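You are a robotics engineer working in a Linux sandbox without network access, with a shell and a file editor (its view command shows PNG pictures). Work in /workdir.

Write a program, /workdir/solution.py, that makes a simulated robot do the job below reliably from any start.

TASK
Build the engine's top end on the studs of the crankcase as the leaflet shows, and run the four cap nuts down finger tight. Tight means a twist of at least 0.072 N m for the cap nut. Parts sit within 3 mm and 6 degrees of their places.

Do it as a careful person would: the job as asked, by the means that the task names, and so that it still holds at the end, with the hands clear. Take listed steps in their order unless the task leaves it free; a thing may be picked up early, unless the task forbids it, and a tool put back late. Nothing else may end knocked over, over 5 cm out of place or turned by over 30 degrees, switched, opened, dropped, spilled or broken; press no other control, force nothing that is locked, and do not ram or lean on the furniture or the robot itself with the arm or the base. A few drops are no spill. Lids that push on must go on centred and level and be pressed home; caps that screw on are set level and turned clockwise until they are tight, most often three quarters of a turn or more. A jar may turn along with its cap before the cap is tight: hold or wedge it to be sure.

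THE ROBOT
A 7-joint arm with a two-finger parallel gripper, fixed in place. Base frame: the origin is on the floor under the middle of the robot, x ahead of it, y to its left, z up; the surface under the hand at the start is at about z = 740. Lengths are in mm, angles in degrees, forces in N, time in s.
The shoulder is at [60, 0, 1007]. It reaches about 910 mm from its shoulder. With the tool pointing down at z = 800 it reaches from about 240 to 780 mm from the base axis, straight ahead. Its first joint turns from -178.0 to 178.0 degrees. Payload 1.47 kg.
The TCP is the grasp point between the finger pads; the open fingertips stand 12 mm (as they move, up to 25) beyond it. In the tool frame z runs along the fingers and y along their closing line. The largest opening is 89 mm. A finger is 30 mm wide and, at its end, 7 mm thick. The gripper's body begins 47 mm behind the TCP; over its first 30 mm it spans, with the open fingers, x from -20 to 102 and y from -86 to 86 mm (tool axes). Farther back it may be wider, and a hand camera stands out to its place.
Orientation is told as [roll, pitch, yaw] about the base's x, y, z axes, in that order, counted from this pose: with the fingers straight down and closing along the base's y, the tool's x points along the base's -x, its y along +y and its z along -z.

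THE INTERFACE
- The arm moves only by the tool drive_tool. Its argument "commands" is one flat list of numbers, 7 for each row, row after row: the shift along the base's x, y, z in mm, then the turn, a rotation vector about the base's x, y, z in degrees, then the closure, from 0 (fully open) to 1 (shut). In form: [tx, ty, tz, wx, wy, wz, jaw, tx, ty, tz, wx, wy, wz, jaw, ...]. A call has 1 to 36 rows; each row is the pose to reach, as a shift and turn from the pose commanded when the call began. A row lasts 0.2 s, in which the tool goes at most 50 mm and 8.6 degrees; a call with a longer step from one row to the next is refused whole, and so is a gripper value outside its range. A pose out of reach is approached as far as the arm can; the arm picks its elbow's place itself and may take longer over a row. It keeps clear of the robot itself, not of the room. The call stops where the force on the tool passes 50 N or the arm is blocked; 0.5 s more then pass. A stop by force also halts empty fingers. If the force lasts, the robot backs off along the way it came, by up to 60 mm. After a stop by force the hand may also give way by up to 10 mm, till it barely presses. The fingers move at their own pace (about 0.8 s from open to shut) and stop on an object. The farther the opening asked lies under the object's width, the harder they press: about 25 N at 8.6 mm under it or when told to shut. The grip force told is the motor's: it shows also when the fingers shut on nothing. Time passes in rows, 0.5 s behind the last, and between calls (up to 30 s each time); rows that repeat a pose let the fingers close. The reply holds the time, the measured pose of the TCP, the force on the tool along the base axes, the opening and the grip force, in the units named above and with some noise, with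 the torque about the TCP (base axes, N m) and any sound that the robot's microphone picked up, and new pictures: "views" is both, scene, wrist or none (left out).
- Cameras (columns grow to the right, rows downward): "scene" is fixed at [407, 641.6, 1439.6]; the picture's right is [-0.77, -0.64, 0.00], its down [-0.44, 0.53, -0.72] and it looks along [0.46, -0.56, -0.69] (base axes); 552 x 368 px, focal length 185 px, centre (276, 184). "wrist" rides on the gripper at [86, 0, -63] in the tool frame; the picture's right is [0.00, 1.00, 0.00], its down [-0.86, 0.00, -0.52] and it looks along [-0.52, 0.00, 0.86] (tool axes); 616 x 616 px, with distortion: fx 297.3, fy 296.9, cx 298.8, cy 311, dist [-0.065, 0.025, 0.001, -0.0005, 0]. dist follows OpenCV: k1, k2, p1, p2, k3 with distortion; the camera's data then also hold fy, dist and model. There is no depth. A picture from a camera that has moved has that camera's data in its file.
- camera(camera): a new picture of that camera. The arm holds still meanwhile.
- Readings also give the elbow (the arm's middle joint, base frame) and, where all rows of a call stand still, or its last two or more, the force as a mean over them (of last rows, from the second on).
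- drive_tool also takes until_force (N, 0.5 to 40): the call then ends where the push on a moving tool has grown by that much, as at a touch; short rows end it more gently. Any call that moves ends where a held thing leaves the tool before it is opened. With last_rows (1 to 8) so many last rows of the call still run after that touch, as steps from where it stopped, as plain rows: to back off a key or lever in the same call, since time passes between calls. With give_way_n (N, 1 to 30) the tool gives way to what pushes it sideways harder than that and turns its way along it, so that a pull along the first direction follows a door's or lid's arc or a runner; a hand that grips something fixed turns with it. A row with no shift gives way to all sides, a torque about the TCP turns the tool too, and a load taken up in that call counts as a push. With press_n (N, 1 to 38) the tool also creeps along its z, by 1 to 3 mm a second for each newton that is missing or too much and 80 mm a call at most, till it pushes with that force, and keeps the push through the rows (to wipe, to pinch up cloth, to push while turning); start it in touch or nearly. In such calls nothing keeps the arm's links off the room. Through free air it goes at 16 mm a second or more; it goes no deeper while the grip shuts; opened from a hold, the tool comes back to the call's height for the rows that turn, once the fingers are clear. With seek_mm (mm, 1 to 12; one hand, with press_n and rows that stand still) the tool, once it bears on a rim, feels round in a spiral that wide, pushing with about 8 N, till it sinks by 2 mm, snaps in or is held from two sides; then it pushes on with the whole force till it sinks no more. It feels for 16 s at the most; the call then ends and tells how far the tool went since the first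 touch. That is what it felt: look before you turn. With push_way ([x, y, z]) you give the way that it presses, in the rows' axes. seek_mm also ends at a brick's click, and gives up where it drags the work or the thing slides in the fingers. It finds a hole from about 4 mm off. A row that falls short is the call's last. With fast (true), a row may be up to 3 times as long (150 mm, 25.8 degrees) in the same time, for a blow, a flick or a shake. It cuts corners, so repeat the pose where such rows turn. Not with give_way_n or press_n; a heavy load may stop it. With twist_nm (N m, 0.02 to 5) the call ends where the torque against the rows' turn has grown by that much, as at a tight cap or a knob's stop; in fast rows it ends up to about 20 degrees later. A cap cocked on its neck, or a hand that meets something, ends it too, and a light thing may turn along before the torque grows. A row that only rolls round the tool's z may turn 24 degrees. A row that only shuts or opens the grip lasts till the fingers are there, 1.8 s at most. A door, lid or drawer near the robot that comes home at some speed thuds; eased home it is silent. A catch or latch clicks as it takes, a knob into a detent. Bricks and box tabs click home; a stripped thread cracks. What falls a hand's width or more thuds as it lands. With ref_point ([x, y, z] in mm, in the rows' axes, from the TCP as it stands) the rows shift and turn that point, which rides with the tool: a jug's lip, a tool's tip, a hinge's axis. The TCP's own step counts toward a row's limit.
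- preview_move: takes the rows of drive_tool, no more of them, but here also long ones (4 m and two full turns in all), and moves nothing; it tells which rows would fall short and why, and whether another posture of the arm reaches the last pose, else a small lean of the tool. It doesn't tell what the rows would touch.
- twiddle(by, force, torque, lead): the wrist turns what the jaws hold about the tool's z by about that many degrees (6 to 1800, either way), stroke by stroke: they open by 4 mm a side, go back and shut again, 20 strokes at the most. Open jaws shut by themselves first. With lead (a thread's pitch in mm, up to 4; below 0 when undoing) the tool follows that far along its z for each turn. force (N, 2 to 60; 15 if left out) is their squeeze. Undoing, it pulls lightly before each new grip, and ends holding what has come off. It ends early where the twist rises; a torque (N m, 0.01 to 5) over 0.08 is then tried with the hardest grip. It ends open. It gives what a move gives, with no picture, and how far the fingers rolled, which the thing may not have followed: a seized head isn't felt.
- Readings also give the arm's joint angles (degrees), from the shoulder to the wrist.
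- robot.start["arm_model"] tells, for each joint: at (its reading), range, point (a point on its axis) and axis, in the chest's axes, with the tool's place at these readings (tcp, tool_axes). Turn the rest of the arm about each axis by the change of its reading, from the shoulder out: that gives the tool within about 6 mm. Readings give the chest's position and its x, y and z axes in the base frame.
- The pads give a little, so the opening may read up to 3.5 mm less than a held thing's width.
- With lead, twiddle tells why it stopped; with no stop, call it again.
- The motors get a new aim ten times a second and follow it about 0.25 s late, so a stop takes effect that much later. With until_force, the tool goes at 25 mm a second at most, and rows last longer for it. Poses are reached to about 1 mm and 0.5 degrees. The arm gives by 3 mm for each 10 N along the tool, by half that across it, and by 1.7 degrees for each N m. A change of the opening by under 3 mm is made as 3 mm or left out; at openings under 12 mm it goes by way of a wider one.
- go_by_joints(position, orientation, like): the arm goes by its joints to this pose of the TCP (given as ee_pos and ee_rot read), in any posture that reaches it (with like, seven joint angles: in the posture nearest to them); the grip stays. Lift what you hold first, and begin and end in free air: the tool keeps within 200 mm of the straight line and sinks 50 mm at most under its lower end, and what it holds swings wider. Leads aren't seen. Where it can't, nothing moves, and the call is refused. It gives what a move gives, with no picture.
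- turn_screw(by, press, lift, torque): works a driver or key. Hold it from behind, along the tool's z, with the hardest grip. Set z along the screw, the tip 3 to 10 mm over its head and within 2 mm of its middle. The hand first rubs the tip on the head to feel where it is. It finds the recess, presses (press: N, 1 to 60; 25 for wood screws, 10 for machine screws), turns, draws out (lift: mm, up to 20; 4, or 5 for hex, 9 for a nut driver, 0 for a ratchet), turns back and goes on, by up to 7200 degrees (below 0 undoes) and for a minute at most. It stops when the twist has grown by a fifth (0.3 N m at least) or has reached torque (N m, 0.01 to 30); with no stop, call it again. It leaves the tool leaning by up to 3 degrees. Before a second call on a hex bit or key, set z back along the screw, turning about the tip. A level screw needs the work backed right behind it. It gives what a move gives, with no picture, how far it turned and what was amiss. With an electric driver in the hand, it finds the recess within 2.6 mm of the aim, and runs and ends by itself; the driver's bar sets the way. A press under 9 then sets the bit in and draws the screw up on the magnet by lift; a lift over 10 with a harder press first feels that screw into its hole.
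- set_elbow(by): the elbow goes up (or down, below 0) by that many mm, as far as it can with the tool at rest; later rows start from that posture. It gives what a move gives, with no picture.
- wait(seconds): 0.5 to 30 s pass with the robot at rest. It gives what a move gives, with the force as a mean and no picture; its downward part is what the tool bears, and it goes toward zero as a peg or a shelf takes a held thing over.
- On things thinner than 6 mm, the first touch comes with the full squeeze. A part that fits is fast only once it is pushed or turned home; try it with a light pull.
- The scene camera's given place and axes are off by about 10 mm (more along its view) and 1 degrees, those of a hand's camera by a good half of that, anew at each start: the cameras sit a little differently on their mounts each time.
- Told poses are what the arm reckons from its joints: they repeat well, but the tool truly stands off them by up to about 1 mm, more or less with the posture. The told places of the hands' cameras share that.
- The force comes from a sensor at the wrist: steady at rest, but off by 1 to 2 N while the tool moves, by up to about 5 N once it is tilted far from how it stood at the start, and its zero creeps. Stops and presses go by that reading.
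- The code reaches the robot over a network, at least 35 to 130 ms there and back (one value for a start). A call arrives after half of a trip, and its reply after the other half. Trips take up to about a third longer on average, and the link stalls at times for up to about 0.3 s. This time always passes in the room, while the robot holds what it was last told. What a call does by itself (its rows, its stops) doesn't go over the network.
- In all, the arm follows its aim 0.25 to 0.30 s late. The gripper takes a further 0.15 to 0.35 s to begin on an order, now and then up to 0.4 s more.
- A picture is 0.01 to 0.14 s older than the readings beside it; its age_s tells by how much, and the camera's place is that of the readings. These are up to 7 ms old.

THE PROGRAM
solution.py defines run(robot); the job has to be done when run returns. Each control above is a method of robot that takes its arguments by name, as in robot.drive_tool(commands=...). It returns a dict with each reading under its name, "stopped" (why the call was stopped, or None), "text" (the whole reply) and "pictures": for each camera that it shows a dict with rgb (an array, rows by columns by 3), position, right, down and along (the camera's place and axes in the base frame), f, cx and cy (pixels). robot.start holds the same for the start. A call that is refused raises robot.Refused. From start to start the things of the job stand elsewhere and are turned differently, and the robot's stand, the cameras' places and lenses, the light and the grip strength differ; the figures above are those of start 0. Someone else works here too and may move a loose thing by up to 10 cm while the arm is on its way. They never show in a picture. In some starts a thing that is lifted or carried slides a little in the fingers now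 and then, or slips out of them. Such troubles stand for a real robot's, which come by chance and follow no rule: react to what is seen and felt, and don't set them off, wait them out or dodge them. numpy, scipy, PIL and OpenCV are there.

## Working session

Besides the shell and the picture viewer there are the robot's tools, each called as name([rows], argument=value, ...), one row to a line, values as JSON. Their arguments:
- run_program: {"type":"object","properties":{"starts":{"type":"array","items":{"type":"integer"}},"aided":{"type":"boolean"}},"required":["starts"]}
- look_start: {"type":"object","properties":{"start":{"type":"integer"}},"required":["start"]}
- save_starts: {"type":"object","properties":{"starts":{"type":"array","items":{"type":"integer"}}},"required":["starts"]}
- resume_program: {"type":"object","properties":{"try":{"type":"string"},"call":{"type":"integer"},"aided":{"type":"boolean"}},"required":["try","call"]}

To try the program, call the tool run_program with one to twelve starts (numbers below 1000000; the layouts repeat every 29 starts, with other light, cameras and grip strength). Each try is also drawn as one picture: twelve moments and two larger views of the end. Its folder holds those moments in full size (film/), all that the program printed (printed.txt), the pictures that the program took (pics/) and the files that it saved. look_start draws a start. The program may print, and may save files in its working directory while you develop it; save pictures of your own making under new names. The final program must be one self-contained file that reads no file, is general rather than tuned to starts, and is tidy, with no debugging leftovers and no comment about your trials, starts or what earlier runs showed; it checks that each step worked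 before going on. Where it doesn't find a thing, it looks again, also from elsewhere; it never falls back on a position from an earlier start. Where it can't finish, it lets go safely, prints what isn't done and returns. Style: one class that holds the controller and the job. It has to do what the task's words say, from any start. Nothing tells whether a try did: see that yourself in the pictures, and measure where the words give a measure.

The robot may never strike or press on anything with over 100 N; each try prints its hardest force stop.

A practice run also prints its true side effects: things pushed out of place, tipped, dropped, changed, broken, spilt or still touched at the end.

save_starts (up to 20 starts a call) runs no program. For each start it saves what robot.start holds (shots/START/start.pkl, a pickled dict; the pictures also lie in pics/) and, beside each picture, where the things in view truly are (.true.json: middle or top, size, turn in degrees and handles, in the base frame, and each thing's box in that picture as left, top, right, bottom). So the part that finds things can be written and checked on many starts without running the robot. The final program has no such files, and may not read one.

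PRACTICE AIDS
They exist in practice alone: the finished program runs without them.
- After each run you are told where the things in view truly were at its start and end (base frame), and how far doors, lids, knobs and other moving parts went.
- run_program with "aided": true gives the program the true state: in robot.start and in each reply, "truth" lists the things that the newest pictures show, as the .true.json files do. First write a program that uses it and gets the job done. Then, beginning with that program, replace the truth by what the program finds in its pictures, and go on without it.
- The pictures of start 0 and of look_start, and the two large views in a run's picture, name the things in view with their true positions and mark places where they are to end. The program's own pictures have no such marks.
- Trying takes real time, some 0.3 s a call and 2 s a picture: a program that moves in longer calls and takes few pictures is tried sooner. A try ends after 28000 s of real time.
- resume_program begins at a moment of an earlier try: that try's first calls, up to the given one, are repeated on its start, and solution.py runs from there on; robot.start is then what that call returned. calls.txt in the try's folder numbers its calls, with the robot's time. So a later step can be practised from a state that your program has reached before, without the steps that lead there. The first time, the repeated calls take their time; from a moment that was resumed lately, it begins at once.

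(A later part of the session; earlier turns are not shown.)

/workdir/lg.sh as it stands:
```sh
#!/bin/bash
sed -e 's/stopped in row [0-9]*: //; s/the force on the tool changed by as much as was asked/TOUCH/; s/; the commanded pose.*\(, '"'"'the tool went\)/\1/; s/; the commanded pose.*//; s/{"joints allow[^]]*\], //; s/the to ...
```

run_program(starts=[76,70,59,64,65,67,69,71,73,74,77], aided=true)

```text
start 76: the program ran to its end; ended at 1533 s after 646 calls; force stops 1, the hardest at 50 N; side effects: none; picture: runs/041_start76/film.png
truly, at the start (base frame, mm): new cylinder barrel middle [771.0, -242.0, 778.0], turned -47.0 degrees; new cylinder head middle [840.0, -68.0, 766.0], turned -2.0 degrees; finned cam cover middle [767.0, 188.0, 752.0], turned -27.0 degrees; base gasket middle [360.0, 151.0, 753.0], turned -46.0 degrees; fire ring gasket middle [440.0, 229.0, 753.0], turned -46.0 degrees; cover gasket middle [521.0, 307.0, 753.0], turned -46.0 degrees; hollow dowel middle [555.0, -103.0, 748.0], turned -179.0 degrees; hollow dowel middle [506.0, -43.0, 748.0], turned -100.0 degrees; hollow dowel middle [720.0, -172.0, 748.0], turned -128.0 degrees; new camshaft middle [654.0, -37.0, 755.0], turned -48.0 degrees; cap nut middle [545.0, 197.0, 748.0], turned 130.0 degrees; cap nut middle [437.0, 162.0, 748.0], turned -77.0 degrees; cap nut middle [418.0, 274.0, 762.0], turned 168.0 degrees; cap nut middle [665.0, -155.0, 748.0], turned -118.0 degrees; dowel block middle [546.0, -9.0, 749.0], turned -45.0 degrees
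truly, at the end (base frame, mm): new cylinder barrel middle [652.0, 97.0, 867.0], turned -44.0 degrees; new cylinder head middle [840.0, -68.0, 766.0], turned -2.0 degrees; finned cam cover middle [767.0, 188.0, 752.0], turned -27.0 degrees; fire ring gasket middle [440.0, 229.0, 753.0], turned -46.0 degrees; cover gasket middle [521.0, 307.0, 753.0], turned -46.0 degrees; hollow dowel middle [697.0, 91.0, 905.0], turned 50.0 degrees; new camshaft middle [654.0, -37.0, 755.0], turned -48.0 degrees; cap nut middle [437.0, 162.0, 748.0], turned -77.0 degrees; cap nut middle [418.0, 274.0, 762.0], turned 168.0 degrees; cap nut middle [665.0, -155.0, 748.0], turned -118.0 degrees; dowel block middle [546.0, -9.0, 749.0], turned -45.0 degrees; spark plug box middle [877.0, -290.0, 750.0], turned 39.0 degrees; piston ring box middle [958.0, -209.0, 748.0], turned -41.0 degrees; chain link box middle [1025.0, -141.0, 748.0], turned -51.0 degrees; brown mailer left inner wall middle [976.0, -337.0, 741.0], turned to 0.0 degrees (shut 90.0, open 0.0)
truly, parts that move: brown mailer left inner wall turns from 90 (shut) to 0 (open) degrees: 0 at the start, 0 to 0 on the way, 0 at the end; brown mailer left wall top turns from 90 (shut) to 0 (open) degrees: 0 at the start, 0 to 0 on the way, 0 at the end; brown mailer left front ear turns from 90 (shut) to 0 (open) degrees: -0 at the start, -0 to -0 on the way, -0 at the end; brown mailer left outer wall turns from 90 (shut) to 0 (open) degrees: -0 at the start, -0 to -0 on the way, -0 at the end; brown mailer left lid wing turns from 90 (shut) to 0 (open) degrees: 0 at the start, 0 to 0 on the way, 0 at the end; brown mailer left back ear turns from 90 (shut) to 0 (open) degrees: 0 at the start, 0 to 0 on the way, 0 at the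 end

start 70: the program ran to its end; ended at 2220 s after 908 calls; force stops 0; side effects: none; picture: runs/041_start70/film.png
truly, at the start (base frame, mm): new cylinder barrel middle [734.0, -267.0, 778.0], turned 53.0 degrees; new cylinder head middle [796.0, -115.0, 766.0], turned 94.0 degrees; finned cam cover middle [855.0, 58.0, 752.0], turned 132.0 degrees; base gasket middle [362.0, 146.0, 753.0], turned -44.0 degrees; fire ring gasket middle [441.0, 226.0, 753.0], turned -44.0 degrees; cover gasket middle [519.0, 306.0, 753.0], turned -44.0 degrees; hollow dowel middle [617.0, -54.0, 748.0], turned -128.0 degrees; hollow dowel middle [294.0, 89.0, 748.0], turned 140.0 degrees; hollow dowel middle [492.0, 128.0, 748.0], turned 102.0 degrees; new camshaft middle [645.0, -177.0, 755.0], turned -47.0 degrees; cap nut middle [494.0, 318.0, 746.0], turned -163.0 degrees; cap nut middle [679.0, 165.0, 748.0], turned 63.0 degrees; cap nut middle [559.0, -179.0, 748.0], turned -27.0 degrees; cap nut middle [614.0, -112.0, 760.0], turned -107.0 degrees; dowel block middle [511.0, -45.0, 749.0], turned -45.0 degrees
truly, at the end (base frame, mm): new cylinder barrel middle [617.0, 62.0, 867.0], turned -46.0 degrees; new cylinder head middle [617.0, 62.0, 933.0], turned -46.0 degrees; finned cam cover middle [614.0, 66.0, 972.0], turned -45.0 degrees; cap nut middle [622.0, 95.0, 993.0], turned -148.0 degrees; cap nut middle [583.0, 57.0, 993.0], turned -162.0 degrees; cap nut middle [661.0, 56.0, 993.0], turned -104.0 degrees; cap nut middle [623.0, 18.0, 993.0], turned 64.0 degrees; dowel block middle [511.0, -45.0, 749.0], turned -45.0 degrees; gasket rest middle [441.0, 225.0, 746.0], turned -44.0 degrees
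truly, parts that move: brown mailer left inner wall turns from 90 (shut) to 0 (open) degrees: 0 at the start, 0 to 0 on the way, 0 at the end; brown mailer left wall top turns from 90 (shut) to 0 (open) degrees: 0 at the start, 0 to 0 on the way, 0 at the end; brown mailer left outer wall turns from 90 (shut) to 0 (open) degrees: -0 at the start, -0 to -0 on the way, -0 at the end; brown mailer left front ear turns from 90 (shut) to 0 (open) degrees: -0 at the start, -0 to -0 on the way, -0 at the end; brown mailer left lid wing turns from 90 (shut) to 0 (open) degrees: 0 at the start, 0 to 0 on the way, 0 at the end

start 59: the program ran to its end; ended at 3403 s after 1456 calls; force stops 0; side effects: none; picture: runs/041_start59/film.png
truly, at the start (base frame, mm): new cylinder barrel middle [359.0, -423.0, 778.0], turned -6.0 degrees; new cylinder head middle [636.0, -393.0, 766.0], turned -122.0 degrees; finned cam cover middle [668.0, -108.0, 752.0], turned 49.0 degrees; base gasket middle [389.0, 115.0, 753.0], turned -91.0 degrees; fire ring gasket middle [501.0, 114.0, 753.0], turned -91.0 degrees; cover gasket middle [613.0, 112.0, 753.0], turned -91.0 degrees; hollow dowel middle [451.0, -104.0, 748.0], turned -145.0 degrees; hollow dowel middle [498.0, -400.0, 748.0], turned -20.0 degrees; hollow dowel middle [560.0, -299.0, 748.0], turned 106.0 degrees; new camshaft middle [475.0, -462.0, 755.0], turned -130.0 degrees; cap nut middle [479.0, -214.0, 756.0], turned 78.0 degrees; cap nut middle [606.0, 136.0, 748.0], turned -157.0 degrees; cap nut middle [625.0, -269.0, 748.0], turned 177.0 degrees; cap nut middle [391.0, 193.0, 748.0], turned -8.0 degrees; dowel block middle [380.0, -143.0, 749.0], turned -90.0 degrees
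truly, at the end (base frame, mm): new cylinder barrel middle [530.0, -142.0, 867.0], turned -91.0 degrees; new cylinder head middle [530.0, -142.0, 933.0], turned -90.0 degrees; finned cam cover middle [531.0, -138.0, 972.0], turned -90.0 degrees; fire ring gasket middle [531.0, -137.0, 906.0], turned -91.0 degrees; cover gasket middle [531.0, -137.0, 959.0], turned -90.0 degrees; cap nut middle [479.0, -214.0, 756.0], turned 78.0 degrees; cap nut middle [557.0, -178.0, 993.0], turned 149.0 degrees; dowel block middle [380.0, -143.0, 749.0], turned -90.0 degrees; gasket rest middle [501.0, 113.0, 746.0], turned -91.0 degrees; spark plug box middle [415.0, -575.0, 750.0], turned -6.0 degrees; piston ring box middle [530.0, -575.0, 748.0], turned -86.0 degrees; top end leaflet middle [861.0, -308.0, 873.0], turned -90.0 degrees; chain link box middle [625.0, -575.0, 748.0], turned -96.0 degrees
truly, parts that move: brown mailer left inner wall turns from 90 (shut) to 0 (open) degrees: 0 at the start, 0 to 0 on the way, 0 at the end; brown mailer left wall top turns from 90 (shut) to 0 (open) degrees: 0 at the start, 0 to 0 on the way, 0 at the end; brown mailer left outer wall turns from 90 (shut) to 0 (open) degrees: -0 at the start, -0 to -0 on the way, -0 at the end; brown mailer left front ear turns from 90 (shut) to 0 (open) degrees: -0 at the start, -0 to -0 on the way, -0 at the end; brown mailer left lid wing turns from 90 (shut) to 0 (open) degrees: 0 at the start, 0 to 0 on the way, 0 at the end; brown mailer left back ear turns from 90 (shut) to 0 (open) degrees: 0 at the start, 0 to 0 on the way, 0 at the end

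start 64: the program ran to its end; ended at 2514 s after 1012 calls; force stops 0; side effects: none; picture: runs/041_start64/film.png
truly, at the start (base frame, mm): new cylinder barrel middle [361.0, -668.0, 778.0], turned -18.0 degrees; new cylinder head middle [588.0, -496.0, 766.0], turned 111.0 degrees; finned cam cover middle [554.0, -647.0, 752.0], turned 56.0 degrees; base gasket middle [315.0, -102.0, 753.0], turned -92.0 degrees; fire ring gasket middle [427.0, -105.0, 753.0], turned -92.0 degrees; cover gasket middle [539.0, -109.0, 753.0], turned -92.0 degrees; hollow dowel middle [516.0, -219.0, 748.0], turned 50.0 degrees; hollow dowel middle [443.0, -210.0, 748.0], turned 82.0 degrees; hollow dowel middle [622.0, -126.0, 748.0], turned -103.0 degrees; hollow dowel middle [378.0, -580.0, 748.0], turned 1.0 degrees; new camshaft middle [427.0, -461.0, 759.0], turned -115.0 degrees; cap nut middle [257.0, -127.0, 746.0], turned 166.0 degrees; cap nut middle [586.0, -210.0, 748.0], turned -47.0 degrees
truly, at the end (base frame, mm): new cylinder barrel middle [480.0, -342.0, 867.0], turned -89.0 degrees; new cylinder head middle [480.0, -341.0, 933.0], turned -90.0 degrees; finned cam cover middle [480.0, -336.0, 972.0], turned -90.0 degrees; cover gasket middle [482.0, -336.0, 959.0], turned -91.0 degrees; cap nut middle [453.0, -378.0, 993.0], turned -86.0 degrees; cap nut middle [507.0, -322.0, 993.0], turned -114.0 degrees; cap nut middle [507.0, -378.0, 993.0], turned -130.0 degrees; cap nut middle [453.0, -322.0, 993.0], turned -110.0 degrees; dowel block middle [330.0, -343.0, 749.0], turned -90.0 degrees; top end leaflet middle [799.0, -428.0, 873.0], turned -89.0 degrees; gasket rest middle [427.0, -106.0, 746.0], turned -92.0 degrees
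truly, parts that move: brown mailer left inner wall turns from 90 (shut) to 0 (open) degrees: 0 at the start, 0 to 0 on the way, 0 at the end; brown mailer left wall top turns from 90 (shut) to 0 (open) degrees: 0 at the start, 0 to 0 on the way, 0 at the end; brown mailer left outer wall turns from 90 (shut) to 0 (open) degrees: -0 at the start, -0 to -0 on the way, -0 at the end; brown mailer left front ear turns from 90 (shut) to 0 (open) degrees: -0 at the start, -0 to -0 on the way, -0 at the end; brown mailer left back ear turns from 90 (shut) to 0 (open) degrees: 0 at the start, 0 to 0 on the way, 0 at the end; brown mailer left lid wing turns from 90 (shut) to 0 (open) degrees: 0 at the start, 0 to 0 on the way, 0 at the end

start 65: the program ran to its end; ended at 2414 s after 964 calls; force stops 0; side effects: none; picture: runs/041_start65/film.png
truly, at the start (base frame, mm): new cylinder barrel middle [402.0, -206.0, 778.0], turned 65.0 degrees; new cylinder head middle [581.0, -144.0, 766.0], turned -157.0 degrees; finned cam cover middle [591.0, -7.0, 752.0], turned 93.0 degrees; base gasket middle [323.0, 350.0, 753.0], turned -90.0 degrees; fire ring gasket middle [435.0, 350.0, 753.0], turned -90.0 degrees; cover gasket middle [547.0, 350.0, 753.0], turned -90.0 degrees; hollow dowel middle [403.0, 251.0, 748.0], turned 136.0 degrees; hollow dowel middle [634.0, 334.0, 748.0], turned -144.0 degrees; hollow dowel middle [360.0, 244.0, 748.0], turned -19.0 degrees; hollow dowel middle [606.0, 67.0, 748.0], turned 31.0 degrees; new camshaft middle [396.0, -116.0, 755.0], turned -142.0 degrees; cap nut middle [552.0, 355.0, 748.0], turned 163.0 degrees; cap nut middle [585.0, 218.0, 748.0], turned -33.0 degrees; cap nut middle [404.0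, 305.0, 762.0], turned -81.0 degrees; cap nut middle [592.0, 167.0, 748.0], turned 48.0 degrees; gasket rest middle [435.0, 350.0, 746.0], turned -90.0 degrees
truly, at the end (base frame, mm): new cylinder barrel middle [480.0, 108.0, 867.0], turned -90.0 degrees; new cylinder head middle [480.0, 108.0, 933.0], turned -90.0 degrees; finned cam cover middle [481.0, 113.0, 972.0], turned -90.0 degrees; cap nut middle [507.0, 128.0, 993.0], turned 22.0 degrees; cap nut middle [453.0, 128.0, 993.0], turned -156.0 degrees; cap nut middle [507.0, 72.0, 993.0], turned 84.0 degrees; cap nut middle [453.0, 72.0, 993.0], turned -100.0 degrees; dowel block middle [318.0, 68.0, 749.0], turned -87.0 degrees; gasket rest middle [435.0, 350.0, 746.0], turned -90.0 degrees; top end leaflet middle [782.0, -125.0, 873.0], turned -92.0 degrees
truly, parts that move: brown mailer left inner wall turns from 90 (shut) to 0 (open) degrees: 0 at the start, 0 to 0 on the way, 0 at the end; brown mailer left wall top turns from 90 (shut) to 0 (open) degrees: 0 at the start, 0 to 0 on the way, 0 at the end; brown mailer left outer wall turns from 90 (shut) to 0 (open) degrees: -0 at the start, -0 to -0 on the way, -0 at the end; brown mailer left back ear turns from 90 (shut) to 0 (open) degrees: 0 at the start, 0 to 0 on the way, 0 at the end; brown mailer left front ear turns from 90 (shut) to 0 (open) degrees: -0 at the start, -0 to -0 on the way, -0 at the end; brown mailer left lid wing turns from 90 (shut) to 0 (open) degrees: 0 at the start, 0 to 0 on the way, 0 at the end

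start 67: the program ran to its end; ended at 2564 s after 1025 calls; force stops 0; side effects: none; picture: runs/041_start67/film.png
truly, at the start (base frame, mm): new cylinder barrel middle [467.0, 164.0, 778.0], turned -134.0 degrees; new cylinder head middle [525.0, 410.0, 766.0], turned -41.0 degrees; finned cam cover middle [628.0, 323.0, 752.0], turned 24.0 degrees; base gasket middle [54.0, 549.0, 753.0], turned -45.0 degrees; fire ring gasket middle [132.0, 629.0, 753.0], turned -45.0 degrees; cover gasket middle [211.0, 709.0, 753.0], turned -45.0 degrees; hollow dowel middle [440.0, 359.0, 748.0], turned 71.0 degrees; hollow dowel middle [208.0, 538.0, 748.0], turned 47.0 degrees; hollow dowel middle [401.0, 728.0, 748.0], turned 124.0 degrees; hollow dowel middle [528.0, 279.0, 748.0], turned -167.0 degrees; new camshaft middle [339.0, 224.0, 755.0], turned -164.0 degrees; cap nut middle [325.0, 610.0, 748.0], turned -23.0 degrees; cap nut middle [-22.0, 553.0, 746.0], turned -60.0 degrees; cap nut middle [208.0, 471.0, 748.0], turned -13.0 degrees; cap nut middle [90.0, 473.0, 748.0], turned 165.0 degrees; dowel block middle [228.0, 380.0, 749.0], turned -45.0 degrees
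truly, at the end (base frame, mm): new cylinder barrel middle [334.0, 486.0, 867.0], turned -45.0 degrees; new cylinder head middle [334.0, 487.0, 933.0], turned -45.0 degrees; finned cam cover middle [331.0, 489.0, 972.0], turned -45.0 degrees; cover gasket middle [331.0, 490.0, 959.0], turned -45.0 degrees; cap nut middle [339.0, 520.0, 993.0], turned 140.0 degrees; cap nut middle [301.0, 482.0, 993.0], turned -5.0 degrees; cap nut middle [378.0, 480.0, 993.0], turned 24.0 degrees; dowel block middle [228.0, 380.0, 749.0], turned -45.0 degrees; gasket rest middle [132.0, 629.0, 746.0], turned -45.0 degrees
truly, parts that move: brown mailer left inner wall turns from 90 (shut) to 0 (open) degrees: 0 at the start, 0 to 0 on the way, 0 at the end; brown mailer left outer wall turns from 90 (shut) to 0 (open) degrees: -0 at the start, -0 to -0 on the way, -0 at the end; brown mailer left wall top turns from 90 (shut) to 0 (open) degrees: 0 at the start, 0 to 0 on the way, 0 at the end; brown mailer left front ear turns from 90 (shut) to 0 (open) degrees: -0 at the start, -0 to -0 on the way, -0 at the end; brown mailer left lid wing turns from 90 (shut) to 0 (open) degrees: 0 at the start, 0 to 0 on the way, 0 at the end; brown mailer left back ear turns from 90 (shut) to 0 (open) degrees: 0 at the start, 0 to 0 on the way, 0 at the end

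start 69: the program ran to its end; ended at 1732 s after 682 calls; force stops 0; side effects: none; picture: runs/041_start69/film.png
truly, at the start (base frame, mm): new cylinder barrel middle [43.0, -480.0, 778.0], turned -139.0 degrees; new cylinder head middle [212.0, -445.0, 766.0], turned -16.0 degrees; finned cam cover middle [322.0, -563.0, 752.0], turned -39.0 degrees; base gasket middle [399.0, -56.0, 753.0], turned -131.0 degrees; fire ring gasket middle [484.0, -128.0, 753.0], turned -131.0 degrees; cover gasket middle [569.0, -201.0, 753.0], turned -131.0 degrees; hollow dowel middle [515.0, -467.0, 748.0], turned -127.0 degrees; hollow dowel middle [398.0, -465.0, 748.0], turned -154.0 degrees; hollow dowel middle [549.0, -416.0, 748.0], turned 78.0 degrees; hollow dowel middle [442.0, -427.0, 748.0], turned 131.0 degrees; new camshaft middle [486.0, -271.0, 755.0], turned -141.0 degrees; cap nut middle [399.0, -47.0, 748.0], turned -100.0 degrees; cap nut middle [555.0, -181.0, 762.0], turned 134.0 degrees; cap nut middle [244.0, -303.0, 748.0], turned -138.0 degrees; cap nut middle [511.0, -92.0, 762.0], turned 95.0 degrees; dowel block middle [238.0, -228.0, 749.0], turned -135.0 degrees
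truly, at the end (base frame, mm): new cylinder barrel middle [43.0, -480.0, 778.0], turned -139.0 degrees; new cylinder head middle [212.0, -445.0, 766.0], turned -16.0 degrees; finned cam cover middle [322.0, -563.0, 752.0], turned -39.0 degrees; base gasket middle [399.0, -56.0, 753.0], turned -131.0 degrees; fire ring gasket middle [484.0, -128.0, 753.0], turned -131.0 degrees; cover gasket middle [569.0, -201.0, 753.0], turned -131.0 degrees; hollow dowel middle [515.0, -467.0, 748.0], turned -127.0 degrees; hollow dowel middle [549.0, -416.0, 748.0], turned 78.0 degrees; hollow dowel middle [442.0, -427.0, 748.0], turned 131.0 degrees; new camshaft middle [486.0, -271.0, 755.0], turned -141.0 degrees; dowel block middle [238.0, -228.0, 749.0], turned -135.0 degrees; gasket rest middle [484.0, -129.0, 746.0], turned -131.0 degrees
truly, parts that move: brown mailer left inner wall turns from 90 (shut) to 0 (open) degrees: 0 at the start, 0 to 0 on the way, 0 at the end; brown mailer left wall top turns from 90 (shut) to 0 (open) degrees: 0 at the start, 0 to 0 on the way, 0 at the end; brown mailer left front ear turns from 90 (shut) to 0 (open) degrees: -0 at the start, -0 to -0 on the way, -0 at the end; brown mailer left outer wall turns from 90 (shut) to 0 (open) degrees: -0 at the start, -0 to -0 on the way, -0 at the end; brown mailer left lid wing turns from 90 (shut) to 0 (open) degrees: 0 at the start, 0 to 0 on the way, 0 at the end

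start 71: the program ran to its end; ended at 2860 s after 1098 calls; force stops 0; side effects: none; picture: runs/041_start71/film.png
truly, at the start (base frame, mm): new cylinder barrel middle [602.0, 189.0, 778.0], turned -61.0 degrees; new cylinder head middle [719.0, 284.0, 766.0], turned -49.0 degrees; finned cam cover middle [560.0, 452.0, 752.0], turned 122.0 degrees; base gasket middle [127.0, 488.0, 753.0], turned -45.0 degrees; fire ring gasket middle [206.0, 568.0, 753.0], turned -45.0 degrees; cover gasket middle [285.0, 647.0, 753.0], turned -45.0 degrees; hollow dowel middle [460.0, 556.0, 748.0], turned 72.0 degrees; hollow dowel middle [285.0, 496.0, 748.0], turned 33.0 degrees; hollow dowel middle [378.0, 583.0, 748.0], turned 96.0 degrees; hollow dowel middle [554.0, 319.0, 748.0], turned 60.0 degrees; new camshaft middle [216.0, 438.0, 761.0], turned -111.0 degrees; cap nut middle [337.0, 607.0, 755.0], turned -98.0 degrees; cap nut middle [330.0, 519.0, 748.0], turned -60.0 degrees; cap nut middle [346.0, 320.0, 760.0], turned 141.0 degrees; cap nut middle [551.0, 354.0, 746.0], turned -39.0 degrees; dowel block middle [299.0, 309.0, 749.0], turned -45.0 degrees
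truly, at the end (base frame, mm): new cylinder barrel middle [405.0, 415.0, 867.0], turned -45.0 degrees; new cylinder head middle [404.0, 416.0, 933.0], turned -45.0 degrees; finned cam cover middle [402.0, 420.0, 972.0], turned -45.0 degrees; cap nut middle [411.0, 371.0, 993.0], turned -74.0 degrees; cap nut middle [371.0, 411.0, 993.0], turned 18.0 degrees; cap nut middle [449.0, 409.0, 993.0], turned 69.0 degrees; cap nut middle [409.0, 449.0, 993.0], turned -173.0 degrees; dowel block middle [299.0, 309.0, 749.0], turned -45.0 degrees; gasket rest middle [205.0, 566.0, 746.0], turned -45.0 degrees; top end leaflet middle [721.0, 536.0, 873.0], turned -44.0 degrees
truly, parts that move: brown mailer left inner wall turns from 90 (shut) to 0 (open) degrees: 0 at the start, 0 to 0 on the way, 0 at the end; brown mailer left wall top turns from 90 (shut) to 0 (open) degrees: 0 at the start, 0 to 0 on the way, 0 at the end; brown mailer left outer wall turns from 90 (shut) to 0 (open) degrees: -0 at the start, -0 to -0 on the way, -0 at the end; brown mailer left back ear turns from 90 (shut) to 0 (open) degrees: 0 at the start, 0 to 0 on the way, 0 at the end; brown mailer left lid wing turns from 90 (shut) to 0 (open) degrees: 0 at the start, 0 to 0 on the way, 0 at the end; brown mailer left front ear turns from 90 (shut) to 0 (open) degrees: -0 at the start, -0 to -0 on the way, -0 at the end

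start 73: the program ran to its end; ended at 1786 s after 794 calls; force stops 3, the hardest at 55 N; side effects: none; picture: runs/041_start73/film.png
truly, at the start (base frame, mm): new cylinder barrel middle [469.0, 74.0, 778.0], turned -47.0 degrees; new cylinder head middle [587.0, 171.0, 766.0], turned -68.0 degrees; finned cam cover middle [702.0, 276.0, 752.0], turned 123.0 degrees; base gasket middle [180.0, 466.0, 753.0], turned -46.0 degrees; fire ring gasket middle [260.0, 544.0, 753.0], turned -46.0 degrees; cover gasket middle [340.0, 623.0, 753.0], turned -46.0 degrees; hollow dowel middle [514.0, 519.0, 748.0], turned -35.0 degrees; hollow dowel middle [438.0, 222.0, 748.0], turned -110.0 degrees; hollow dowel middle [254.0, 388.0, 748.0], turned -173.0 degrees; new camshaft middle [363.0, 188.0, 767.0], turned -47.0 degrees; cap nut middle [310.0, 412.0, 748.0], turned 123.0 degrees; cap nut middle [502.0, 240.0, 748.0], turned -74.0 degrees; cap nut middle [222.0, 473.0, 762.0], turned 99.0 degrees; dowel block middle [286.0, 236.0, 749.0], turned -50.0 degrees
truly, at the end (base frame, mm): new cylinder barrel middle [404.0, 345.0, 867.0], turned -46.0 degrees; new cylinder head middle [587.0, 171.0, 766.0], turned -68.0 degrees; finned cam cover middle [702.0, 276.0, 752.0], turned 123.0 degrees; fire ring gasket middle [260.0, 544.0, 753.0], turned -46.0 degrees; cover gasket middle [340.0, 623.0, 753.0], turned -46.0 degrees; hollow dowel middle [449.0, 338.0, 905.0], turned -32.0 degrees; new camshaft middle [363.0, 188.0, 767.0], turned -47.0 degrees; cap nut middle [502.0, 240.0, 748.0], turned -74.0 degrees; cap nut middle [354.0, 594.0, 748.0], turned 78.0 degrees; dowel block middle [286.0, 236.0, 749.0], turned -50.0 degrees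; gasket rest middle [260.0, 544.0, 746.0], turned -46.0 degrees
truly, parts that move: brown mailer left inner wall turns from 90 (shut) to 0 (open) degrees: 0 at the start, 0 to 0 on the way, 0 at the end; brown mailer left wall top turns from 90 (shut) to 0 (open) degrees: 0 at the start, 0 to 0 on the way, 0 at the end; brown mailer left outer wall turns from 90 (shut) to 0 (open) degrees: -0 at the start, -0 to -0 on the way, -0 at the end; brown mailer left back ear turns from 90 (shut) to 0 (open) degrees: 0 at the start, 0 to 0 on the way, 0 at the end; brown mailer left front ear turns from 90 (shut) to 0 (open) degrees: -0 at the start, -0 to -0 on the way, -0 at the end; brown mailer left lid wing turns from 90 (shut) to 0 (open) degrees: 0 at the start, 0 to 0 on the way, 0 at the end

start 74: the program ran to its end; ended at 2162 s after 857 calls; force stops 0; side effects: none; picture: runs/041_start74/film.png
truly, at the start (base frame, mm): new cylinder barrel middle [394.0, -177.0, 778.0], turned -107.0 degrees; new cylinder head middle [527.0, -153.0, 766.0], turned -77.0 degrees; finned cam cover middle [647.0, -94.0, 752.0], turned 79.0 degrees; base gasket middle [351.0, 316.0, 753.0], turned -91.0 degrees; fire ring gasket middle [463.0, 313.0, 753.0], turned -91.0 degrees; cover gasket middle [577.0, 311.0, 753.0], turned -92.0 degrees; hollow dowel middle [652.0, 165.0, 748.0], turned -18.0 degrees; hollow dowel middle [312.0, 182.0, 748.0], turned -146.0 degrees; hollow dowel middle [652.0, 53.0, 748.0], turned 88.0 degrees; new camshaft middle [497.0, 207.0, 755.0], turned -137.0 degrees; cap nut middle [582.0, 313.0, 746.0], turned 41.0 degrees; cap nut middle [373.0, 60.0, 760.0], turned 151.0 degrees; cap nut middle [329.0,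 255.0, 760.0], turned 140.0 degrees; cap nut middle [391.0, -274.0, 748.0], turned 53.0 degrees; dowel block middle [380.0, 57.0, 749.0], turned -90.0 degrees
truly, at the end (base frame, mm): new cylinder barrel middle [530.0, 58.0, 867.0], turned -90.0 degrees; new cylinder head middle [530.0, 59.0, 933.0], turned -90.0 degrees; finned cam cover middle [530.0, 62.0, 972.0], turned -90.0 degrees; cover gasket middle [530.0, 62.0, 959.0], turned -90.0 degrees; cap nut middle [557.0, 78.0, 993.0], turned 36.0 degrees; cap nut middle [557.0, 22.0, 993.0], turned 95.0 degrees; cap nut middle [503.0, 22.0, 993.0], turned 141.0 degrees; cap nut middle [503.0, 78.0, 993.0], turned 30.0 degrees; dowel block middle [380.0, 57.0, 749.0], turned -90.0 degrees; top end leaflet middle [846.0, -54.0, 873.0], turned -100.0 degrees; gasket rest middle [463.0, 313.0, 746.0], turned -91.0 degrees
truly, parts that move: brown mailer left inner wall turns from 90 (shut) to 0 (open) degrees: 0 at the start, 0 to 0 on the way, 0 at the end; brown mailer left wall top turns from 90 (shut) to 0 (open) degrees: 0 at the start, 0 to 0 on the way, 0 at the end; brown mailer left outer wall turns from 90 (shut) to 0 (open) degrees: -0 at the start, -0 to -0 on the way, -0 at the end; brown mailer left front ear turns from 90 (shut) to 0 (open) degrees: -0 at the start, -0 to -0 on the way, -0 at the end; brown mailer left back ear turns from 90 (shut) to 0 (open) degrees: 0 at the start, 0 to 0 on the way, 0 at the end; brown mailer left lid wing turns from 90 (shut) to 0 (open) degrees: 0 at the start, 0 to 0 on the way, 0 at the end

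start 77: the program ran to its end; ended at 1433 s after 562 calls; force stops 0; side effects: none; picture: runs/041_start77/film.png
truly, at the start (base frame, mm): new cylinder barrel middle [361.0, 260.0, 778.0], turned 29.0 degrees; new cylinder head middle [461.0, 373.0, 766.0], turned -48.0 degrees; finned cam cover middle [511.0, 513.0, 752.0], turned -42.0 degrees; base gasket middle [-14.0, 639.0, 753.0], turned -50.0 degrees; fire ring gasket middle [72.0, 711.0, 753.0], turned -50.0 degrees; cover gasket middle [158.0, 783.0, 753.0], turned -50.0 degrees; hollow dowel middle [407.0, 481.0, 748.0], turned 58.0 degrees; hollow dowel middle [387.0, 458.0, 748.0], turned 84.0 degrees; hollow dowel middle [453.0, 702.0, 748.0], turned 117.0 degrees; hollow dowel middle [348.0, 396.0, 748.0], turned -159.0 degrees; new camshaft middle [341.0, 662.0, 755.0], turned -25.0 degrees; cap nut middle [221.0, 302.0, 748.0], turned -60.0 degrees; cap nut middle [140.0, 631.0, 748.0], turned -134.0 degrees; cap nut middle [248.0, 740.0, 748.0], turned 40.0 degrees; spark plug box middle [488.0, 170.0, 750.0], turned 39.0 degrees; piston ring box middle [569.0, 251.0, 748.0], turned -41.0 degrees
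truly, at the end (base frame, mm): new cylinder barrel middle [263.0, 557.0, 878.0], turned -45.0 degrees; new cylinder head middle [461.0, 373.0, 766.0], turned -48.0 degrees; finned cam cover middle [511.0, 513.0, 752.0], turned -42.0 degrees; fire ring gasket middle [72.0, 711.0, 753.0], turned -50.0 degrees; cover gasket middle [158.0, 783.0, 753.0], turned -50.0 degrees; hollow dowel middle [387.0, 458.0, 748.0], turned 84.0 degrees; hollow dowel middle [348.0, 396.0, 748.0], turned -159.0 degrees; new camshaft middle [341.0, 662.0, 755.0], turned -25.0 degrees; cap nut middle [221.0, 302.0, 748.0], turned -60.0 degrees; cap nut middle [248.0, 740.0, 748.0], turned 40.0 degrees; spark plug box middle [488.0, 170.0, 750.0], turned 39.0 degrees; piston ring box middle [569.0, 251.0, 748.0], turned -41.0 degrees; brown mailer left inner wall middle [588.0, 123.0, 741.0], turned to 0.0 degrees (shut 90.0, open 0.0); brown mailer left wall top middle [612.0, 99.0, 741.0], turned to 0.0 degrees (shut 90.0, open 0.0); chain link box middle [636.0, 318.0, 748.0], turned -51.0 degrees; brown mailer left outer wall middle [636.0, 74.0, 741.0], turned to -0.0 degrees (shut 90.0, open 0.0)
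truly, parts that move: brown mailer left front ear turns from 90 (shut) to 0 (open) degrees: -0 at the start, -0 to -0 on the way, -0 at the end; brown mailer left inner wall turns from 90 (shut) to 0 (open) degrees: 0 at the start, 0 to 0 on the way, 0 at the end; brown mailer left wall top turns from 90 (shut) to 0 (open) degrees: 0 at the start, 0 to 0 on the way, 0 at the end; brown mailer left lid wing turns from 90 (shut) to 0 (open) degrees: 0 at the start, 0 to 0 on the way, 0 at the end; brown mailer left outer wall turns from 90 (shut) to 0 (open) degrees: -0 at the start, -0 to -0 on the way, -0 at the end; brown mailer left back ear turns from 90 (shut) to 0 (open) degrees: 0 at the start, 0 to 0 on the way, 0 at the end
```

```bash
cd /workdir; for n in 76 73; do echo "### $n"; ./lg.sh runs/041_start$n/log.txt | cut -c1-125 | head -95; done
```

```text
### 76
  96 cal 3898
  96 stock bk0.99 rk0.77 bl0.72 hd0.94 cr0.94 bt0.89 ft0.81 ct0.94 ct0.62 ct0.91 ct0.88 ct0.88 ct0.83 dl0.71 dl0.68 dl0.62 dl
  96 engine [658.3  91.8 840. ] -45.14
  96 == dowel #45 real 340
 136   locate dowel [78, -205, 0] r506 moved 1.1 e [-0.2 -0.1  0.2] tilt 0/0
 136   take dowel lean -0 roll 0 open 23 cost 6.7 seat 
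 156   confirm 0.76 [-0.7  0.3 -0.1] e [-0.2 -0.1  0.2] tilt 0/0
 164   held w10.1
 173   inspect [0. 0. 0.] [0. 0. 0.] e [-0.4  0.3  0.3] tilt 0/0
      #79 drive z999.6 F[-0.9, 0.6, 0.5] w10.1 TOUCH
      #80 drive z995.3 F[-0.9, 0.2, 0.7] w10.1 TOUCH
      #81 drive z983.6 F[-1.2, 0.4, 0.3] w10.1 TOUCH
 185   lowered to +34.2 [-1.2  0.4  0.3]
 199   fitted 1.10 [0. 0. 1.] tilt 0.0
 199   examined True e [-0.2 -0.1  0. ] tilt 3/0
 199 == dowel #90 real 467
 216   locate dowel [241, -129, 0] r683 moved 0.6 e [-1.  -0.2  0.1] tilt 0/0
 216   take dowel lean -40 roll 0 open 23 cost 4.5 seat 
 231   confirm 0.80 [-0.4  0.   0. ] e [-1.  -0.2  0.1] tilt 0/0
 240   held w10.1
 245   inspect [0. 0. 0.] [0. 0. 0.] e [-1.   0.1 -0.2] tilt 0/0
 257   lowered to -0.1 [-0.4  0.2  0.4]
 274   fitted 1.15 [ 0.  0. -1.] tilt 0.0
 274   examined True e [-0.6 -0.   0. ] tilt 3/0
 274 == base gasket #130 real 549
 290   locate base gasket [-228, -180, 13] r340 moved 1.3 e [-0.5 -0.3  0.6] tilt 0/0 yaw -0.3
 290   take base gasket lean 35 roll 0 open 84 cost 3.7 seat 
 304   confirm 0.83 [ 0.5 -0.1  0.1] e [-0.5 -0.3  0.6] tilt 0/0 yaw -0.3
 313   held w74.1
 319   inspect [0. 0. 0.] [0. 0. 0.] e [0.1 0.3 0.3] tilt 1/0 yaw 0.2
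      #161 drive z866.1 F[-0.6, -0.1, 1.1] w74.1 TOUCH
 333   lowered to +3.0 [-0.6 -0.1  1.1]
 350   fitted 0.61 [ 0.1 -0.1  0. ] tilt 0.7
 350   examined True e [-0.  -0.8  0.5] tilt 0/0 yaw 0.1
 350 == barrel #172 real 630
 369   locate barrel [334, -137, 76] r758 moved 1.0 e [-0.6 -1.  -0.3] tilt 0/1 yaw 0.6
 369   take barrel lean -11 roll -1 open 37 cost 5.1 seat 
 393   held w26.5
 399   inspect [ 0.3 -0.4  4.2] [-2.   8.5  1.4] e [-0.4 -0.8  0.1] tilt 9/9 yaw 0.4
 412   lowered to +0.2 [-0.3 -0.1 -6.5]
 426   fitted 0.86 [ 0.3 -0.1  0.1] tilt 0.5
 426   examined True e [-0.3 -0.8  0. ] tilt 0/0 yaw 1.1
 426 == dowel #215 real 705
 442   locate dowel [1, -202, 0] r448 moved 1.2 e [0.  0.3 0.1] tilt 0/1
 442   take dowel lean -0 roll 0 open 23 cost 1.8 seat 
 454   confirm 0.71 [-0.3 -0.   0.2] e [0.  0.3 0.1] tilt 0/1
 463   held w10.1
 471   inspect [0. 0. 0.] [0. 0. 0.] e [-0.1 -0.3  0.8] tilt 1/0
 481   lowered to -0.3 [-0.6  0.1  0.5]
 494   fitted 1.46 [0. 0. 0.] tilt 0.0
 494   examined True e [-0.2 -0.1  0. ] tilt 1/0
 494 == dowel #256 real 773
 513   locate dowel [-73, 45, 8] r606 moved 0.6 e [-0.3 -0.5 -0.3] tilt 0/0
 513   take dowel lean 12 roll 15 open 18 cost 34.6 PARK TUCKED
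 525   confirm 0.83 [-0.8  1.1 -0.1] e [-0.3 -0.5 -0.3] tilt 0/0
the fingers did not get the dowel; trying again
      #283 drive z806.2 F[0.2, 0.6, 1.5] w17.9 the force on the tool passed its limit at 50 N (the readings are from after th
the arm was stopped on its way: the force on the tool passed its limit at 50 N (the readings are from after the stop)
 590 stock bk0.98 rk0.70 hd0.91 cr0.92 ft0.87 ct0.93 ct0.61 ct0.88 ct0.85 ct0.87 ct0.83 dl0.35
 622   locate dowel [-71, 45, 8] r608 moved 9.8 e [-0.8 -0.3 -0.4] tilt 0/1
 622   take dowel lean 8 roll -20 open 16 cost 35.6 PARK TUCKED
 638   confirm 0.74 [-0.2  0.3 -0. ] e [-0.8 -0.3 -0.4] tilt 0/1
the fingers did not get the dowel; trying again
 708 stock bk0.91 rk0.77 hd0.90 cr0.81 ft0.84 ct0.91 ct0.57 ct0.90 ct0.87 ct0.84 ct0.82 dl0.48
there is no place to look from; trying again
 778 stock bk0.98 rk0.70 hd0.92 cr0.94 ft0.85 ct0.91 ct0.57 ct0.86 ct0.84 ct0.86 ct0.80 dl0.40
there is no place to look from; trying again
 851 stock bk0.98 rk0.75 hd0.92 cr0.92 ft0.82 ct0.92 ct0.64 ct0.89 ct0.84 ct0.82 ct0.83 dl0.63
there is no place to look from; trying again
 925 stock bk0.95 rk0.74 hd0.93 cr0.95 ft0.85 ct0.91 ct0.66 ct0.87 ct0.87 ct0.87 ct0.83 dl0.46
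 961   locate dowel [-71, 46, 8] r608 moved 0.3 e [-0.2 -0.8 -0. ] tilt 0/1
 961   DRAG dowel [-71, 46, 8] r608 [19.5 33.8  0. ] [-0.2 -0.3]
      #450 drive z784.4 F[-0.3, -0.2, 0.5] w0.0 TOUCH
 988   rubbed z 784.4 -> 766.5 [-2.1 -3.6  6.3]
the dowel is not where it was seen; trying again
1054 stock bk0.98 rk0.74 hd0.94 cr0.95 ft0.87 ct0.94 ct0.67 ct0.88 ct0.83 ct0.83 ct0.81 dl0.51
there is no place to look from; trying again
1126 stock bk0.89 rk0.78 hd0.94 cr0.91 ft0.85 ct0.93 ct0.58 ct0.89 ct0.86 ct0.85 ct0.84 dl0.36
the dowel is not where it was seen; trying again
1226 stock bk0.97 rk0.79 hd0.96 cr0.94 ft0.85 ct0.92 ct0.64 ct0.86 ct0.86 ct0.85 ct0.79 dl0.43
there is no place to look from; trying again
1300 stock bk0.98 rk0.73 hd0.89 cr0.94 ft0.86 ct0.93 ct0.56 ct0.86 ct0.87 ct0.84 ct0.79 dl0.44
1333   locate dowel [375, 259, 5] r1039 moved 12.8 
the dowel can't be got at; trying again
1394 stock bk0.92 rk0.76 hd0.89 cr0.87 ft0.84 ct0.92 ct0.56 ct0.88 ct0.88 ct0.84 ct0.83 dl0.64
there is no place to look from; trying again
1455 stock bk0.98 rk0.72 hd0.91 cr0.93 ft0.86 ct0.92 ct0.58 ct0.87 ct0.85 ct0.84 ct0.80 dl0.51
there is no place to look from; trying again
1533 stock bk0.98 rk0.75 hd0.90 cr0.92 ft0.82 ct0.94 ct0.64 ct0.88 ct0.85 ct0.82 ct0.84 dl0.66
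there is no place to look from; trying again
Stopped: there is no place to look from. Not fitted: dowel, fire ring gasket, head, camshaft, cover gasket, cover, cap nut, c
real 1976 cpu 376 MB 372
### 73
  93 cal 4336
  93 stock bk0.95 rk0.71 bl0.79 hd0.96 cr0.93 bt0.86 ft0.86 ct0.90 ct0.63 ct0.92 ct0.91 ct0.79 ct0.71 dl0.70 dl0.70 dl0.71 dl
  93 engine [410.2 339.1 840. ] -44.99
  93 == dowel #42 real 337
 134   locate dowel [-64, 196, 0] r689 moved 8.2 e [-0.5  0.1  0.1] tilt 0/1
 134   take dowel lean -0 roll 0 open 23 cost 5.9 seat 
 147   confirm 0.79 [-0.   0.3 -0.1] e [-0.5  0.1  0.1] tilt 0/1
 157   held w9.9
 163   inspect [0. 0. 0.] [0. 0. 0.] e [-0.7  0.2  0.3] tilt 2/0
      #70 drive z952.0 F[0.7, -0.1, 0.4] w9.9 TOUCH
 174   lowered to +2.8 [ 0.7 -0.1  0.4]
 189   fitted 1.36 [0. 0. 0.] tilt 0.0
 189   examined True e [-0.5  0.3  0. ] tilt 0/0
 189 == dowel #81 real 449
 206   locate dowel [-140, -85, 0] r433 moved 0.8 e [-0.4  0.2  0.4] tilt 0/1
 206   take dowel lean -0 roll 0 open 23 cost 5.9 seat 
 220   confirm 0.68 [ 0.1  0.3 -0.1] e [-0.4  0.2  0.4] tilt 0/1
 230   held w9.9
 236   inspect [0. 0. 0.] [0. 0. 0.] e [-0.2 -0.   0.5] tilt 1/0
      #115 drive z953.5 F[0.3, 0.4, -0.4] w9.9 TOUCH
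 248   lowered to +4.3 [ 0.3  0.4 -0.4]
 265   fitted 1.43 [0. 0. 0.] tilt 0.0
 265   examined True e [-0.4 -0.1  0. ] tilt 3/0
 265 == base gasket #126 real 534
 278   locate base gasket [-236, -87, 13] r475 moved 0.4 e [-0.4  0.   0.3] tilt 0/0 yaw -0.3
 287   locate cap nut [-225, -52, 13] r500 moved 0.4 e [-0.4 -0.2  0.5] tilt 0/0
 287   take cap nut lean -0 roll 0 open 26 cost 7.0 PARK 
 300   confirm 0.92 [-0.8 -0.2 -1. ] e [-0.4 -0.2  0.5] tilt 0/0
 310   held w12.0
 330   parked cap nut [-240, -180, 0] r402
 338   locate base gasket [-236, -87, 13] r475 moved 0.3 e [-0.2 -0.  -0.7] tilt 0/0 yaw -0.4
 338   take base gasket lean 35 roll 0 open 84 cost 3.5 seat 
 350   confirm 0.71 [ 0.2 -0.2  0.1] e [-0.2 -0.  -0.7] tilt 0/0 yaw -0.4
 360   held w74.1
 366   inspect [0. 0. 0.] [0. 0. 0.] e [0.1 0.1 0.9] tilt 2/0 yaw -0.1
 382   lowered to +0.3 [ 0.2 -0.3 -0.4]
 399   fitted 0.65 [-0.2  0.3  0.6] tilt 0.1
 399   examined True e [-0.4 -0.3  0.5] tilt 0/0 yaw -0.0
 399 == barrel #205 real 680
 409   locate barrel [245, -135, 77] r420 moved 0.3 e [-0.6  0.4 -0.6] tilt 0/1 yaw 0.1
 409   take barrel lean -0 roll 1 open 37 cost 3.6 seat 
 419   confirm 0.98 [-0.2 -0.2  0.1] e [-0.6  0.4 -0.6] tilt 0/1 yaw 0.1
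 429   held w25.5
 435   inspect [-0.1  0.5 -0. ] [ 0.4  0.1 -0.4] e [ 0.2  0.1 -0.4] tilt 1/1 yaw 0.4
 450   lowered to -0.2 [ 0.5 -0.4 -7.6]
 462   fitted 0.88 [0.3 0.  1. ] tilt 0.8
 462   examined True e [-0.6 -0.3  0. ] tilt 0/0 yaw -1.0
 462 == dowel #244 real 751
 475   locate dowel [106, -59, 0] r438 moved 0.5 e [-0.5  0.1  0. ] tilt 0/1
 475   take dowel lean -0 roll 0 open 23 cost 1.9 seat 
 488   confirm 0.70 [-0.2 -0.4 -0.1] e [-0.5  0.1  0. ] tilt 0/1
 498   held w9.9
 504   inspect [0. 0. 0.] [0. 0. 0.] e [ 0.4 -0.2 -0.2] tilt 1/0
 516   lowered to +0.3 [ 0.6 -0.6 -0.1]
 528   fitted 1.40 [0. 0. 1.] tilt 0.0
 528   examined True e [ 0.2 -0.4  0. ] tilt 1/0
 528 == dowel #283 real 816
 542   locate dowel [-76, 40, 8] r537 moved 0.4 e [-0.4  0.4  0. ] tilt 0/1
 542   take dowel lean 16 roll 14 open 18 cost 35.8 PARK TUCKED
 556   confirm 0.79 [0.2 1.1 0. ] e [-0.4  0.4  0. ] tilt 0/1
the fingers did not get the dowel; trying again
      #307 drive z788.4 F[1.1, 2.4, -0.3] w17.9 the force on the tool passed its limit at 50 N (the readings are from after t
      #308 drive z794.0 F[-0.2, 2.4, -1.6] w17.9 the force on the tool passed its limit at 55 N (the readings are from after 
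the arm was stopped on its way: the force on the tool passed its limit at 55 N (the readings are from after the stop)
      #309 drive z798.2 F[1.5, 2.6, -0.7] w17.7 the force on the tool passed its limit at 50 N (the readings are from after t
 629 stock bk0.90 rk0.71 hd0.95 cr0.90 ft0.87 ct0.89 ct0.62 ct0.90 ct0.91 ct0.85 ct0.71 dl0.40
the dowel is not where it was seen; trying again
 738 stock bk0.93 rk0.77 hd0.96 cr0.91 ft0.85 ct0.89 ct0.57 ct0.90 ct0.89 ct0.85 ct0.72
 769   fitted 0.61 [0. 0. 5.] tilt 0.0
 769   examined False e [56.2 53.6  0. ] tilt 1/0
 769   take dowel lean 30 roll 0 open 23 cost 6.5 seat 
the fingers did not get the dowel; trying again
 844 stock bk0.83 rk0.75 hd0.95 cr0.88 ft0.86 ct0.91 ct0.60 ct0.87 ct0.85 ct0.81 ct0.71
 844   take dowel lean 36 roll 0 open 23 cost 6.6 seat 
the fingers did not get the dowel; trying again
 956 stock bk0.93 rk0.82 hd0.96 cr0.91 ft0.86 ct0.89 ct0.65 ct0.91 ct0.89 ct0.86 ct0.71
 956   take dowel lean 36 roll 0 open 23 cost 6.6 seat 
the fingers did not get the dowel; trying again
1050 stock bk0.91 rk0.70 hd0.95 cr0.88 ft0.87 ct0.87 ct0.62 ct0.90 ct0.85 ct0.86 ct0.70
1050   take dowel lean -40 roll 0 open 23 cost 6.6 seat 
the fingers did not get the dowel; trying again
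1142 stock bk0.91 rk0.65 hd0.91 cr0.90 ft0.86 ct0.91 ct0.63 ct0.90 ct0.87 ct0.84 ct0.70
1142   take dowel lean -40 roll 0 open 23 cost 6.6 seat 
the fingers did not get the dowel; trying again
1244 stock bk0.87 rk0.79 hd0.97 cr0.89 ft0.87 ct0.89 ct0.60 ct0.90 ct0.89 ct0.86 ct0.70
1244   take dowel lean -30 roll 0 open 23 cost 7.5 seat 
the fingers did not get the dowel; trying again
1347 stock bk0.92 rk0.77 hd0.95 cr0.91 ft0.86 ct0.87 ct0.64 ct0.90 ct0.86 ct0.84 ct0.70
1347   take dowel lean -60 roll 0 open 23 cost 7.9 seat 
the fingers did not get the dowel; trying again
1440 stock bk0.90 rk0.72 hd0.95 cr0.94 ft0.85 ct0.91 ct0.62 ct0.89 ct0.89 ct0.84 ct0.73
1440   take dowel lean -60 roll 0 open 23 cost 7.9 seat 
the fingers did not get the dowel; trying again
1546 stock bk0.92 rk0.77 hd0.95 cr0.87 ft0.86 ct0.89 ct0.60 ct0.89 ct0.88 ct0.85 ct0.69
1546   take dowel lean -60 roll 0 open 23 cost 7.9 seat 
```

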